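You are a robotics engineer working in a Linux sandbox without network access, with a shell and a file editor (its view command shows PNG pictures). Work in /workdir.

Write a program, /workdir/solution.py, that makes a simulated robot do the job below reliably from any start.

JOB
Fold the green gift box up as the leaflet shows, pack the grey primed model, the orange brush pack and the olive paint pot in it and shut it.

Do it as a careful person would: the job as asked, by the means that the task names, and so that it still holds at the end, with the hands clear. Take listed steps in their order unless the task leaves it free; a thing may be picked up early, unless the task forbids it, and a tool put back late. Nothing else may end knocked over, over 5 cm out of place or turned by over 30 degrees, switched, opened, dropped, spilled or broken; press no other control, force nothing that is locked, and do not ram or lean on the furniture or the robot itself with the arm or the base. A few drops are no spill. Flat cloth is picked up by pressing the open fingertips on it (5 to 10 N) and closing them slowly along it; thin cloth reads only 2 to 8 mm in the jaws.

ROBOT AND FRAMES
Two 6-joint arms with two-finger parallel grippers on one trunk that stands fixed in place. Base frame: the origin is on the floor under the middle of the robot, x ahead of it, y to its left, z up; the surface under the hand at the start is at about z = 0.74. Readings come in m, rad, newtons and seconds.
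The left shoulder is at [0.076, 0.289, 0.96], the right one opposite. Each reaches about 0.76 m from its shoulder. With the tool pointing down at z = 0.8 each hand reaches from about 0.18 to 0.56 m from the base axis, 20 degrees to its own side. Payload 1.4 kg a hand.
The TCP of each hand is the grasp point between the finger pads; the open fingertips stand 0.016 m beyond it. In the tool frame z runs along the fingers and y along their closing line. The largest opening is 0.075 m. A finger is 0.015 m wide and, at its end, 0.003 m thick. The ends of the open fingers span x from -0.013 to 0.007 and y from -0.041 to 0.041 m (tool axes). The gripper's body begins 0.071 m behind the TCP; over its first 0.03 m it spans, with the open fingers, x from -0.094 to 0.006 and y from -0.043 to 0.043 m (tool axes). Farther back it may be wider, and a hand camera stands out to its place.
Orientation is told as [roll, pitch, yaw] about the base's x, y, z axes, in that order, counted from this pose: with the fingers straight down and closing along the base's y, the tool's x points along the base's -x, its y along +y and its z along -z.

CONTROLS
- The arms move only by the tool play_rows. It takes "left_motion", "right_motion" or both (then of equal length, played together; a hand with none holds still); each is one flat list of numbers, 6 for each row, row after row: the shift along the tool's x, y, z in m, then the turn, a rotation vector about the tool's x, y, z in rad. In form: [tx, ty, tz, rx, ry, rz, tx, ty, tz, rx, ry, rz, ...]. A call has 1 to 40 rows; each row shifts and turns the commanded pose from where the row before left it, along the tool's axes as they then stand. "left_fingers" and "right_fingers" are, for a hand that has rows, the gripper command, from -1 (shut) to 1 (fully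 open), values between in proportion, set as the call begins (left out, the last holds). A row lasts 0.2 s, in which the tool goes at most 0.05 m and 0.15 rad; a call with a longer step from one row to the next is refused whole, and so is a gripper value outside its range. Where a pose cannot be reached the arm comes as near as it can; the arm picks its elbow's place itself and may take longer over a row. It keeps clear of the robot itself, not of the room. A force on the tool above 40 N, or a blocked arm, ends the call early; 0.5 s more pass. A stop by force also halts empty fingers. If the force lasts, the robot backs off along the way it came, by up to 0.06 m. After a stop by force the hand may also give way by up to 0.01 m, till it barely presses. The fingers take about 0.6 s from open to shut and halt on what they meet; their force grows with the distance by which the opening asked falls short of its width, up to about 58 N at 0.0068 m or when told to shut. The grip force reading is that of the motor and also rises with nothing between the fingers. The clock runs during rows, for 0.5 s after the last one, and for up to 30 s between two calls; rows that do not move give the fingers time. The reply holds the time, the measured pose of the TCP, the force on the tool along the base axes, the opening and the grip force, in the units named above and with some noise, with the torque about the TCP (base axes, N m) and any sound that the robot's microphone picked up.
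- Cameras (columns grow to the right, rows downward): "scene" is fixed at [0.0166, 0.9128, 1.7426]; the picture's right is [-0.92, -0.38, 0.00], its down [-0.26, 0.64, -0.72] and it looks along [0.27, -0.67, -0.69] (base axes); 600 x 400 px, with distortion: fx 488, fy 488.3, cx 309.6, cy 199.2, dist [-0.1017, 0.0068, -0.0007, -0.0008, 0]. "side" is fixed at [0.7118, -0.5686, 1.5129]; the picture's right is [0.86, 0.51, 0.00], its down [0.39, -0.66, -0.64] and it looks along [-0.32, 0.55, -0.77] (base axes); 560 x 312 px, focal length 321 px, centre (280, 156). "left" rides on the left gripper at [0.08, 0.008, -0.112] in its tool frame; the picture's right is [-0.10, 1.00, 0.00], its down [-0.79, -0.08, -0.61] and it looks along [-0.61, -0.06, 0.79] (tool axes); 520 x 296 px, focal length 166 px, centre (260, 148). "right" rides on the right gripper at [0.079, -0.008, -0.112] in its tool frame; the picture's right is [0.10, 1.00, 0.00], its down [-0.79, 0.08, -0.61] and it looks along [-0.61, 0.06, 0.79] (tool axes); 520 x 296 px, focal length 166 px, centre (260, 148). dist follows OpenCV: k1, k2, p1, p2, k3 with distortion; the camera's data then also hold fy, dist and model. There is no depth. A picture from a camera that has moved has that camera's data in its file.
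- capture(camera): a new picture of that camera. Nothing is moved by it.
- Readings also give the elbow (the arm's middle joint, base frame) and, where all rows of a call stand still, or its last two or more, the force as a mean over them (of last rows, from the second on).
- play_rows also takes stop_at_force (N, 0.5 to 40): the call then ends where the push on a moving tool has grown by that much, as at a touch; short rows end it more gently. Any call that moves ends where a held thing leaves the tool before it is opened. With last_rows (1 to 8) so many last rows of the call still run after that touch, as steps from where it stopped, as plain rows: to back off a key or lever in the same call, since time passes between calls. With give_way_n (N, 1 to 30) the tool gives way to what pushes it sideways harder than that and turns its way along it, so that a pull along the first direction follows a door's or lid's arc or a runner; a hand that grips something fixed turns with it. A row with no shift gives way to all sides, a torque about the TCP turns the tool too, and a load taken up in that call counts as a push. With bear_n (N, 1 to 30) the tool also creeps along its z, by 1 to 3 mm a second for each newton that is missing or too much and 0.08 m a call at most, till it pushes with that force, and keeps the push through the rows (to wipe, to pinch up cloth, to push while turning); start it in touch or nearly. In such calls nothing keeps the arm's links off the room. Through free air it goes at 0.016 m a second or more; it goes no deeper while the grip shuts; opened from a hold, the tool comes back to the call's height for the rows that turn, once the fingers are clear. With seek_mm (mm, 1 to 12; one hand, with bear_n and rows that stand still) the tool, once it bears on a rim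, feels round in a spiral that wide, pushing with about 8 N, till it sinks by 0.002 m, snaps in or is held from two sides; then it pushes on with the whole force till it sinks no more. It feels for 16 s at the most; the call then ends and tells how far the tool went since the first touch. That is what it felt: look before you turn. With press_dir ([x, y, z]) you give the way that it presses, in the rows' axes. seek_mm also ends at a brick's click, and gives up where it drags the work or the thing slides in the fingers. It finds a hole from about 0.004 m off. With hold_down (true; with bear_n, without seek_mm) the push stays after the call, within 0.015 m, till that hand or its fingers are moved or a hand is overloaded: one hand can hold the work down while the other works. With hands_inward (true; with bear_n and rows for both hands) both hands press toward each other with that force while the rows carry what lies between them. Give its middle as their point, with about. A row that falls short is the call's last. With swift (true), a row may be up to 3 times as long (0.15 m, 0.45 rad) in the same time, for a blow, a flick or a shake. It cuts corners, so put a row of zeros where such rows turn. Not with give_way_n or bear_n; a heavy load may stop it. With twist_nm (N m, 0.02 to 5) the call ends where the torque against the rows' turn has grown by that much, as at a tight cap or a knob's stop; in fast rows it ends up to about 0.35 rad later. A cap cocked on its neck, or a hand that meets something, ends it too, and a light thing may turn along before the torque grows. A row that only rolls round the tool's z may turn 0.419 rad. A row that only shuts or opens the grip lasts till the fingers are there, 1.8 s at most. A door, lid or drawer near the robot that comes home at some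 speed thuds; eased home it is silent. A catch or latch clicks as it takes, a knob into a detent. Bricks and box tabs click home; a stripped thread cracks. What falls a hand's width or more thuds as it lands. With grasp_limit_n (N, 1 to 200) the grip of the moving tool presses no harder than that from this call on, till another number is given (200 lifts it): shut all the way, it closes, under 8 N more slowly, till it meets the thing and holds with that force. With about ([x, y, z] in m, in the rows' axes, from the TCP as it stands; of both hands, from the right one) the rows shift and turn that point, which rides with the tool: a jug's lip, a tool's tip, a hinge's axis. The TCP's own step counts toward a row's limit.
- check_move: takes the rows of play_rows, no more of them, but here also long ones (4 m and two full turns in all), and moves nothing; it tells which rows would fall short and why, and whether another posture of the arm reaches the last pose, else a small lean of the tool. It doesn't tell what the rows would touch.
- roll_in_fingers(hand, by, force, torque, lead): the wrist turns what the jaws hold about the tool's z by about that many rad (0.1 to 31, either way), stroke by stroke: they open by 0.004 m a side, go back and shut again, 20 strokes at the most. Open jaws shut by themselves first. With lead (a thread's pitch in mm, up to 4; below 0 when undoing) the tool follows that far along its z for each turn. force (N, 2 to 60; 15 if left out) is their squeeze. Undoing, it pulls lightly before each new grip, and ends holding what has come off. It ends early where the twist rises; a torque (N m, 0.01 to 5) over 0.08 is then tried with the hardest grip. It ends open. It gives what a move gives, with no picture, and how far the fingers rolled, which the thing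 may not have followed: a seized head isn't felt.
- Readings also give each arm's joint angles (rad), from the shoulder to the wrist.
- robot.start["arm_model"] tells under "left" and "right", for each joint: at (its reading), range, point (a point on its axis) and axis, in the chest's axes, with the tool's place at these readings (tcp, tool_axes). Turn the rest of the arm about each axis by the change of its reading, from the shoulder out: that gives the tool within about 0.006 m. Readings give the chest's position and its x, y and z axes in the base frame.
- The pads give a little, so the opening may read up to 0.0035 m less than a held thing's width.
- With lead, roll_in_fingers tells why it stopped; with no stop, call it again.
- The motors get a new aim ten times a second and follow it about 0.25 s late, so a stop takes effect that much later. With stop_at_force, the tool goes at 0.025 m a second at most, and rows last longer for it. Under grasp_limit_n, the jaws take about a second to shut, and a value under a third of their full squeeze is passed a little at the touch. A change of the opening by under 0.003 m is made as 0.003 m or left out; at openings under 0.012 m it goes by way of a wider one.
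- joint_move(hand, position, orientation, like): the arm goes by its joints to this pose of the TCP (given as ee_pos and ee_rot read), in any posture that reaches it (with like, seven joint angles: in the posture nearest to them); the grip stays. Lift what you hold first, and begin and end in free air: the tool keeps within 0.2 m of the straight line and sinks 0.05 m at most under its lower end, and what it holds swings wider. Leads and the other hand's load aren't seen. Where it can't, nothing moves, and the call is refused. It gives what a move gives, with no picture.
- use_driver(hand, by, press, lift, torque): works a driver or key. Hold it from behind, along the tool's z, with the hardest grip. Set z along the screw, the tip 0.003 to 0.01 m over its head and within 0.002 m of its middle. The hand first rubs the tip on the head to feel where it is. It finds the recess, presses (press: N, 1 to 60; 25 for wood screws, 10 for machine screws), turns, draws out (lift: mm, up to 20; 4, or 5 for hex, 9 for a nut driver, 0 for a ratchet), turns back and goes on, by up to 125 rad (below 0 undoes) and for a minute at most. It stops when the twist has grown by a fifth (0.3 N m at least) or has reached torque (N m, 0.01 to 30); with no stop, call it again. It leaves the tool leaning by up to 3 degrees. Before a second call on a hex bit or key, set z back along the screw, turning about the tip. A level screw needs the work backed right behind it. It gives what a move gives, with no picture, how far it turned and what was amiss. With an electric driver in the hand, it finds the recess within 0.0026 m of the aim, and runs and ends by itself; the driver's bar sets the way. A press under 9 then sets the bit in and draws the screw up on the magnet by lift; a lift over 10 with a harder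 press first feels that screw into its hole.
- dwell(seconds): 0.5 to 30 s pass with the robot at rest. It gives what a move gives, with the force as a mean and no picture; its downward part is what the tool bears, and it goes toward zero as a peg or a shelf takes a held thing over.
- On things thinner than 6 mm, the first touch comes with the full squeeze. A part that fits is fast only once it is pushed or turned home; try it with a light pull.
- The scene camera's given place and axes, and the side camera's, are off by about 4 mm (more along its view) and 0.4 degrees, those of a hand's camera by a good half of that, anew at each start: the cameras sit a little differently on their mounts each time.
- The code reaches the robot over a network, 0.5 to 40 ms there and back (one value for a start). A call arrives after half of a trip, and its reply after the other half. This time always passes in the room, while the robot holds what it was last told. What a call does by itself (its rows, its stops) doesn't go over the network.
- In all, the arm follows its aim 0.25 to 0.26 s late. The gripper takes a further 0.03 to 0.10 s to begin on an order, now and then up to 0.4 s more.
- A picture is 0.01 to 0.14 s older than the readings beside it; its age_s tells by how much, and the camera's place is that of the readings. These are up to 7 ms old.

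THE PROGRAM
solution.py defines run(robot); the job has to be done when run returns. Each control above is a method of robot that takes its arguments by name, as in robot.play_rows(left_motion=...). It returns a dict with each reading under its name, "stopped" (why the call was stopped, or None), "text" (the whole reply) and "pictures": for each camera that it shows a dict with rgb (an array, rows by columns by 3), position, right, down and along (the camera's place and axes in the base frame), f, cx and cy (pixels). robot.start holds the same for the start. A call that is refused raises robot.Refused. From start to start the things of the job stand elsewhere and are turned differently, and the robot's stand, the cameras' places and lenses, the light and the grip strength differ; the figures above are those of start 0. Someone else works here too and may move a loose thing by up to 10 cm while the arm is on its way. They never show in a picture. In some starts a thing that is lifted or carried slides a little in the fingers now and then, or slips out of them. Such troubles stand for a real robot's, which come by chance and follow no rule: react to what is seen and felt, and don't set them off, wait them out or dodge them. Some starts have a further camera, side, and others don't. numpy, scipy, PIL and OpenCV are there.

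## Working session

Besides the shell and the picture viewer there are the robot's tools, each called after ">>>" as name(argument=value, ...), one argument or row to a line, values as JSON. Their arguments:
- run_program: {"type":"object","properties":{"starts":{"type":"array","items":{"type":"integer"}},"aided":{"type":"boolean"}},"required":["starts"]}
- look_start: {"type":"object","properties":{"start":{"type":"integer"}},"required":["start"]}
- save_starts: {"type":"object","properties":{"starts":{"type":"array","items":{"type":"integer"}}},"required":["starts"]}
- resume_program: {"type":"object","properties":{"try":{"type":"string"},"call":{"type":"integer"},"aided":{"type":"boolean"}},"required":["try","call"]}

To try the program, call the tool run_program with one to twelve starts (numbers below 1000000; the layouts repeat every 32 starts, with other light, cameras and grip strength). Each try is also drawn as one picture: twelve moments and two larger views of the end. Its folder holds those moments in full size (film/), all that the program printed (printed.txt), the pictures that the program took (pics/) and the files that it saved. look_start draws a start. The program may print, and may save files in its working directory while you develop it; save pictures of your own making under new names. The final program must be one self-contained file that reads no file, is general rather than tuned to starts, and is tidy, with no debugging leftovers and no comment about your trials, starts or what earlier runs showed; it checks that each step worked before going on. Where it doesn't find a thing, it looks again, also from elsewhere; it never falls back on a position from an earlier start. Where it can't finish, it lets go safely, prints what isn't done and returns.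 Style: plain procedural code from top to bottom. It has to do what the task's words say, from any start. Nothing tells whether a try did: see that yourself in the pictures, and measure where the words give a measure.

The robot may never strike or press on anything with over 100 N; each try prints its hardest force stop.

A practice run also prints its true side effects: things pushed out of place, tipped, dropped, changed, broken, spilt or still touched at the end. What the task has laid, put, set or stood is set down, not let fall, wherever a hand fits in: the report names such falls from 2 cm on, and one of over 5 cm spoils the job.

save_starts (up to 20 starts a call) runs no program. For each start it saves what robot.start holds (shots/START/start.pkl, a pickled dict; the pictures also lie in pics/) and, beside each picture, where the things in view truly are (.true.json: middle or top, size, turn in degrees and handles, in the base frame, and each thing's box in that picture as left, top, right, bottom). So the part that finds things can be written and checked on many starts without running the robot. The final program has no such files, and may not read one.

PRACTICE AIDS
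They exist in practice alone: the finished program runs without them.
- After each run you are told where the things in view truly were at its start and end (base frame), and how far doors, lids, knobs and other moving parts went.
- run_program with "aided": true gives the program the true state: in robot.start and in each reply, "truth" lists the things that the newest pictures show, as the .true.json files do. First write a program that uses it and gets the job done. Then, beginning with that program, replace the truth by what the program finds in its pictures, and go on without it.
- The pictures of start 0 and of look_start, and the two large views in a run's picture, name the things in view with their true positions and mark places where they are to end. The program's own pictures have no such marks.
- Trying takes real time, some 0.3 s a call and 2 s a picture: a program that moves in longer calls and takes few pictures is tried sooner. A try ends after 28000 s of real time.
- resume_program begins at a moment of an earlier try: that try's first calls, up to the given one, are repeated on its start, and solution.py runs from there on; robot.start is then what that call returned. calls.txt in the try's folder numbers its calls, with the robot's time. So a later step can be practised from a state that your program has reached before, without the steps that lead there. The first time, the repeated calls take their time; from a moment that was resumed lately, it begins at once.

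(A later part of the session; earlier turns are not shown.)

>>> run_program(
  starts=[22,13],
  aided=true,
)

```text
start 22: the program ran to its end; ended at 147 s after 141 calls; force stops 0; side effects: none; picture: runs/004_start22/film.png
truly, at the start (base frame, m): green gift box middle [0.38, 0.076, 0.741], turned 2.0 degrees; grey primed model middle [0.477, -0.145, 0.757], turned -62.0 degrees; green gift box inside top [0.38, 0.078, 0.743], turned 2.0 degrees; orange brush pack middle [0.321, -0.212, 0.75], turned 0.0 degrees; olive paint pot middle [0.309, -0.15, 0.756], turned -64.0 degrees; green gift box left side middle [0.264, 0.073, 0.741], turned to 0.0 degrees (shut 90.0, open 0.0); green gift box left back ear middle [0.261, 0.173, 0.741], turned to 0.0 degrees (shut 90.0, open 0.0); green gift box back wall middle [0.377, 0.177, 0.741], turned to -0.0 degrees (shut 90.0, open 0.0); green gift box inner wall middle [0.384, -0.081, 0.741], turned to -0.0 degrees (shut 90.0, open 0.0); green gift box wall top middle [0.383, -0.053, 0.741], turned to -0.0 degrees (shut 90.0, open 0.0); green gift box left front ear middle [0.267, -0.03, 0.741], turned to -0.0 degrees (shut 90.0, open 0.0); green gift box front wall middle [0.383, -0.025, 0.741], turned to -0.0 degrees (shut 90.0, open 0.0); green gift box left lid wing middle [0.268, 0.273, 0.741], turned to 0.0 degrees (shut 90.0, open 0.0); green gift box lid middle [0.374, 0.273, 0.741], turned to 0.0 degrees (shut 90.0, open 0.0); green gift box right side middle [0.496, 0.079, 0.741], turned to 0.0 degrees (shut 90.0, open 0.0); green gift box right back ear middle [0.493, 0.18, 0.741], turned to 0.0 degrees (shut 90.0, open 0.0)
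truly, at the end (base frame, m): green gift box middle [0.38, 0.076, 0.741], turned 2.0 degrees; grey primed model middle [0.477, -0.145, 0.757], turned -62.0 degrees; green gift box inside top [0.38, 0.078, 0.743], turned 2.0 degrees; orange brush pack middle [0.321, -0.212, 0.75], turned 0.0 degrees; olive paint pot middle [0.309, -0.15, 0.756], turned -64.0 degrees; green gift box back wall middle [0.377, 0.177, 0.741], turned to -0.0 degrees (shut 90.0, open 0.0); green gift box left side middle [0.264, 0.073, 0.741], turned to 0.0 degrees (shut 90.0, open 0.0); green gift box left back ear middle [0.261, 0.173, 0.741], turned to 0.0 degrees (shut 90.0, open 0.0); green gift box front wall middle [0.383, -0.025, 0.741], turned to -0.0 degrees (shut 90.0, open 0.0); green gift box wall top middle [0.383, -0.053, 0.741], turned to -0.0 degrees (shut 90.0, open 0.0); green gift box right side middle [0.496, 0.079, 0.741], turned to 0.0 degrees (shut 90.0, open 0.0); green gift box inner wall middle [0.384, -0.081, 0.741], turned to -0.0 degrees (shut 90.0, open 0.0); green gift box right back ear middle [0.493, 0.18, 0.741], turned to 0.0 degrees (shut 90.0, open 0.0); green gift box lid middle [0.374, 0.273, 0.741], turned to 0.0 degrees (shut 90.0, open 0.0); green gift box left front ear middle [0.267, -0.03, 0.741], turned to -0.0 degrees (shut 90.0, open 0.0); green gift box right front ear middle [0.499, -0.023, 0.741], turned to -0.0 degrees (shut 90.0, open 0.0)
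truly, parts that move: green gift box left side turns from 90 (shut) to 0 (open) degrees: 0 at the start, 0 to 0 on the way, 0 at the end; green gift box left back ear turns from 90 (shut) to 0 (open) degrees: 0 at the start, 0 to 0 on the way, 0 at the end; green gift box back wall turns from 90 (shut) to 0 (open) degrees: -0 at the start, -0 to -0 on the way, -0 at the end; green gift box inner wall turns from 90 (shut) to 0 (open) degrees: -0 at the start, -0 to -0 on the way, -0 at the end; green gift box wall top turns from 90 (shut) to 0 (open) degrees: -0 at the start, -0 to -0 on the way, -0 at the end; green gift box left front ear turns from 90 (shut) to 0 (open) degrees: -0 at the start, -0 to -0 on the way, -0 at the end; green gift box front wall turns from 90 (shut) to 0 (open) degrees: -0 at the start, -0 to -0 on the way, -0 at the end; green gift box left lid wing turns from 90 (shut) to 0 (open) degrees: 0 at the start, 0 to 0 on the way, 0 at the end
751
[cal] t=114.1 stop=None right dp=[-32.4  13.6  18.1] dr=[3.  8.3 9.9] F=[-1.5, -2.3, -0.9] w=0.0751
[cal] t=116.2 stop=None right dp=[-22.7  35.2  -2.8] dr=[2.7 8.7 9.8] F=[2.0, 5.0, -0.2] w=0.0751
[] t=118.5 stop=None right dp=[ 53.2  23.2 -10.5] dr=[3.  8.2 9.8] F=[-5.4, 0.1, -2.6] w=0.0751
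[] t=120.0 stop=None left dp=[-0.8  1.6  2.2] dr=[0.4 0.  0.3] F=[-0.5, 0.0, -0.6] w=0.0751 right dp=[ 53.1  23.2 -10.5] dr=[2.9 8.2 9.8] F=[-1.6, -0.3, -0.1] w=0.0751
[] t=121.8 stop=None left dp=[-0.8  1.7  2.1] dr=[ 0.1 -0.1  0.3] F=[-1.1, 0.1, -0.5] w=0.0559 right dp=[ 53.1  23.3 -10.4] dr=[2.9 8.2 9.8] F=[0.3, 0.1, 0.4] w=0.0559
[] t=123.5 stop=None left dp=[-0.7  1.6  2.1] dr=[ 0.2 -0.1  0.3] F=[-0.6, -0.2, -0.3] w=0.0381 right dp=[ 53.1  23.3 -10.4] dr=[2.9 8.2 9.8] F=[-1.1, 0.7, 0.0] w=0.0381
[] t=125.2 stop=None left dp=[-0.7  1.5  2.1] dr=[ 0.2 -0.1  0.3] F=[-0.5, -0.7, -0.3] w=0.0189 right dp=[ 53.   23.3 -10.4] dr=[2.9 8.2 9.8] F=[-0.3, -0.1, 0.3] w=0.0189
[] t=127.0 stop=None left dp=[-0.6  1.4  2.1] dr=[ 0.2 -0.1  0.3] F=[-0.3, 0.4, -0.9] w=0.0 right dp=[ 53.   23.3 -10.4] dr=[2.9 8.2 9.8] F=[-1.0, 0.0, 1.3] w=0.0
[] t=130.3 stop=None right dp=[17.4 26.  -7.1] dr=[2.5 8.2 9.2] F=[-7.4, -1.6, -0.4] w=0.0748
[] t=132.6 stop=None left dp=[-1.9  0.3  3.2] dr=[-0.2 -0.1  0.3] F=[-2.9, 2.2, -0.2] w=0.0
[] t=133.8 stop=None left dp=[-1.  48.4 31.2] dr=[-0.1  0.  66.1] F=[-1.2, 0.6, -0.1] w=0.0751
[] t=135.9 stop=None left dp=[ 0.5 46.3 29.2] dr=[-0.1 -0.1 65.5] F=[1.0, -0.6, 1.4] w=0.0751
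[] t=138.1 stop=None left dp=[-1.  45.6 28.1] dr=[ 0.4 -0.1 65.5] F=[1.5, 0.6, -0.4] w=0.0751
[] t=140.2 stop=None left dp=[ 0.  47.  27.6] dr=[ 0.2  0.1 65.5] F=[0.2, -0.2, 0.5] w=0.0751
[] t=141.9 stop=None left dp=[ 2.4 49.8 28.8] dr=[-0.   0.2 50.2] F=[4.0, -2.8, -0.5] w=0.0751
[] t=142.6 stop=None left dp=[ 1.1 49.5 28. ] dr=[-0.1  0.3 24.4] F=[0.9, -0.5, -1.0] w=0.0751
[] t=143.9 stop=None left dp=[ 1.4 50.3 28.7] dr=[  -0.6   -0.1 -140.6] F=[-0.1, -0.6, 0.3] w=0.0
[] t=144.6 stop=None left dp=[ 1.8 51.1 28.7] dr=[  0.6   0.3 179.3] F=[-0.1, 0.7, 0.9] w=0.0
[] t=145.3 stop=None left dp=[ 2.3 51.6 28.6] dr=[  0.1   0.6 136.6] F=[0.7, -0.4, 0.1] w=0.0
[] t=146.0 stop=None left dp=[ 2.6 53.1 28.7] dr=[-0.   0.6 93.9] F=[-1.0, -1.2, 0.3] w=0.0
[] t=146.8 stop=None left dp=[ 2.6 54.9 28.9] dr=[-0.2  0.6 51.3] F=[-3.9, 1.4, -0.2] w=0.0
[] t=147.5 stop=None left dp=[ 3.  54.8 29.2] dr=[-0.5  0.5 25.6] F=[0.4, -0.4, 0.1] w=0.0
{'stopped': None, 'text': 'taken', 'taken': ''}

start 13: the program ran to its end; ended at 154 s after 141 calls; force stops 0; side effects: none; picture: runs/004_start13/film.png
truly, at the start (base frame, m): green gift box middle [0.482, 0.045, 0.741], turned 13.0 degrees; grey primed model middle [0.583, -0.215, 0.757], turned 63.0 degrees; green gift box inside top [0.482, 0.047, 0.743], turned 13.0 degrees; orange brush pack middle [0.421, -0.322, 0.75], turned -113.0 degrees; olive paint pot middle [0.347, -0.233, 0.756], turned 38.0 degrees; green gift box left back ear middle [0.346, 0.117, 0.741], turned to 0.0 degrees (shut 90.0, open 0.0); green gift box left side middle [0.369, 0.019, 0.741], turned to 0.0 degrees (shut 90.0, open 0.0); green gift box left lid wing middle [0.334, 0.217, 0.741], turned to 0.0 degrees (shut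 90.0, open 0.0); green gift box left front ear middle [0.391, -0.081, 0.741], turned to -0.0 degrees (shut 90.0, open 0.0); green gift box back wall middle [0.459, 0.144, 0.741], turned to -0.0 degrees (shut 90.0, open 0.0); green gift box lid middle [0.438, 0.237, 0.741], turned to 0.0 degrees (shut 90.0, open 0.0); green gift box front wall middle [0.504, -0.054, 0.741], turned to -0.0 degrees (shut 90.0, open 0.0); green gift box wall top middle [0.511, -0.081, 0.741], turned to -0.0 degrees (shut 90.0, open 0.0); green gift box inner wall middle [0.517, -0.108, 0.741], turned to -0.0 degrees (shut 90.0, open 0.0); green gift box lid flap middle [0.418, 0.326, 0.741], turned to 0.0 degrees (shut 90.0, open 0.0); green gift box right back ear middle [0.573, 0.169, 0.741], turned to 0.0 degrees (shut 90.0, open 0.0)
truly, at the end (base frame, m): green gift box middle [0.482, 0.045, 0.741], turned 13.0 degrees; grey primed model middle [0.583, -0.215, 0.757], turned 63.0 degrees; green gift box inside top [0.482, 0.047, 0.743], turned 13.0 degrees; orange brush pack middle [0.421, -0.322, 0.75], turned -113.0 degrees; olive paint pot middle [0.347, -0.233, 0.756], turned 38.0 degrees; green gift box left back ear middle [0.346, 0.117, 0.741], turned to 0.0 degrees (shut 90.0, open 0.0); green gift box left side middle [0.369, 0.019, 0.741], turned to 0.0 degrees (shut 90.0, open 0.0); green gift box back wall middle [0.459, 0.144, 0.741], turned to -0.0 degrees (shut 90.0, open 0.0); green gift box left lid wing middle [0.334, 0.217, 0.741], turned to 0.0 degrees (shut 90.0, open 0.0); green gift box lid middle [0.438, 0.237, 0.741], turned to 0.0 degrees (shut 90.0, open 0.0); green gift box left front ear middle [0.391, -0.081, 0.741], turned to -0.0 degrees (shut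 90.0, open 0.0); green gift box front wall middle [0.504, -0.054, 0.741], turned to -0.0 degrees (shut 90.0, open 0.0); green gift box wall top middle [0.511, -0.081, 0.741], turned to -0.0 degrees (shut 90.0, open 0.0); green gift box right back ear middle [0.573, 0.169, 0.741], turned to 0.0 degrees (shut 90.0, open 0.0); green gift box inner wall middle [0.517, -0.108, 0.741], turned to -0.0 degrees (shut 90.0, open 0.0); green gift box lid flap middle [0.418, 0.326, 0.741], turned to 0.0 degrees (shut 90.0, open 0.0)
truly, parts that move: green gift box left back ear turns from 90 (shut) to 0 (open) degrees: 0 at the start, 0 to 0 on the way, 0 at the end; green gift box left side turns from 90 (shut) to 0 (open) degrees: 0 at the start, 0 to 0 on the way, 0 at the end; green gift box left lid wing turns from 90 (shut) to 0 (open) degrees: 0 at the start, 0 to 0 on the way, 0 at the end; green gift box left front ear turns from 90 (shut) to 0 (open) degrees: -0 at the start, -0 to -0 on the way, -0 at the end; green gift box back wall turns from 90 (shut) to 0 (open) degrees: -0 at the start, -0 to -0 on the way, -0 at the end; green gift box lid turns from 90 (shut) to 0 (open) degrees: 0 at the start, 0 to 0 on the way, 0 at the end; green gift box front wall turns from 90 (shut) to 0 (open) degrees: -0 at the start, -0 to -0 on the way, -0 at the end; green gift box wall top turns from 90 (shut) to 0 (open) degrees: -0 at the start, -0 to -0 on the way, -0 at the end
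 0.1] w=0.0751
[cal] t=115.9 stop=None right dp=[ 0.1 -1.2 -2.7] dr=[-0.2  0.3 -0.5] F=[0.7, 0.4, -0.6] w=0.0751
[cal] t=121.0 stop=None right dp=[-0.9 -0.1 -2.6] dr=[-0.2  0.2  0.5] F=[1.9, 1.0, 0.1] w=0.0751
[] t=123.7 stop=None right dp=[ 0.8  0.7 -0.2] dr=[-0.3 -0.1 -0.1] F=[3.3, 1.0, 1.2] w=0.0751
[] t=125.3 stop=None left dp=[0.6 0.2 1.6] dr=[ 0.6 -0.2 -0.2] F=[0.2, -0.3, -1.2] w=0.0751 right dp=[ 0.9  1.  -0.3] dr=[-0.3 -0.1 -0.1] F=[1.1, 1.3, -0.3] w=0.0751
[] t=127.0 stop=None left dp=[ 1.  -0.5  1.4] dr=[ 0.3  0.1 -0.2] F=[-0.2, 0.8, 0.7] w=0.0559 right dp=[-0.2  0.7 -0.8] dr=[-0.3  0.  -0.2] F=[1.0, 0.5, -0.4] w=0.0559
[] t=128.7 stop=None left dp=[ 0.9 -0.3  1.4] dr=[ 0.3  0.1 -0.1] F=[0.8, 0.3, -0.7] w=0.0381 right dp=[-0.6  0.9 -0.7] dr=[-0.3  0.1 -0.1] F=[-0.8, 0.1, 0.0] w=0.0381
[] t=130.7 stop=None left dp=[ 0.9 -0.2  1.4] dr=[ 0.3  0.1 -0.1] F=[-0.1, -0.3, -1.3] w=0.0189 right dp=[-0.7  1.1 -0.3] dr=[-0.3  0.1 -0.1] F=[0.0, -0.3, -1.6] w=0.0189
[] t=132.4 stop=None left dp=[ 0.8 -0.2  1.4] dr=[ 0.3  0.1 -0.1] F=[0.6, 0.2, 0.3] w=0.0 right dp=[-0.1  0.3 -0.1] dr=[-0.2 -0.2 -0.1] F=[0.8, 0.2, 0.4] w=0.0
[] t=135.8 stop=None right dp=[-0.7 -1.7 -1.5] dr=[-0.5 -0.1 -0.2] F=[1.3, 0.0, -0.5] w=0.0751
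[] t=138.2 stop=None left dp=[-0.1 -0.5  2.3] dr=[-0.1 -0.1 -0.1] F=[1.8, -2.3, 0.4] w=0.0
[] t=140.1 stop=None left dp=[ 0.5 21.6 15.2] dr=[ 0.2 -0.1 29.5] F=[0.2, -0.3, 0.1] w=0.0751
[] t=140.8 stop=None left dp=[-0.7 21.6 15.2] dr=[ 0.2 -0.  -9.3] F=[-1.2, 0.3, 0.7] w=0.0751
[] t=143.0 stop=None left dp=[-0.9 21.2 15.6] dr=[ 0.1 -0.3 -9.3] F=[-2.2, 1.5, -0.2] w=0.0751
[] t=145.1 stop=None left dp=[-0.8 22.4 12.1] dr=[ 0.3  0.1 -9.4] F=[0.6, -0.4, -0.7] w=0.0751
[] t=147.2 stop=None left dp=[-1.8 22.8 12.9] dr=[ 0.4  0.3 -9.5] F=[-0.5, 0.5, -0.2] w=0.0751
[] t=149.0 stop=None left dp=[-1.3 21.7 12.8] dr=[ 0.4  0.2 -9.5] F=[0.8, -0.7, -1.8] w=0.0751
[] t=150.5 stop=None left dp=[ 0.2 23.4 12.9] dr=[  -0.4    0.5 -145.1] F=[0.0, 0.9, 0.4] w=0.0
[] t=151.2 stop=None left dp=[-0.2 23.5 12.6] dr=[  0.4  -0.2 175.2] F=[-2.7, 1.3, -0.4] w=0.0
[] t=151.9 stop=None left dp=[ 0.3 24.5 12.8] dr=[  0.3   0.1 132.2] F=[-0.4, -0.4, 0.8] w=0.0
[] t=152.7 stop=None left dp=[ 0.6 25.  12.9] dr=[ 0.2  0.2 89.4] F=[1.3, -0.6, 0.1] w=0.0
[] t=153.4 stop=None left dp=[ 1.5 26.5 12.7] dr=[-0.   0.3 46.8] F=[1.6, -0.6, -0.3] w=0.0
[] t=154.1 stop=None left dp=[ 1.6 27.  12.6] dr=[-0.1  0.2 21.1] F=[0.9, -1.1, -0.8] w=0.0
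{'stopped': None, 'text': 'taken', 'taken': ''}
```

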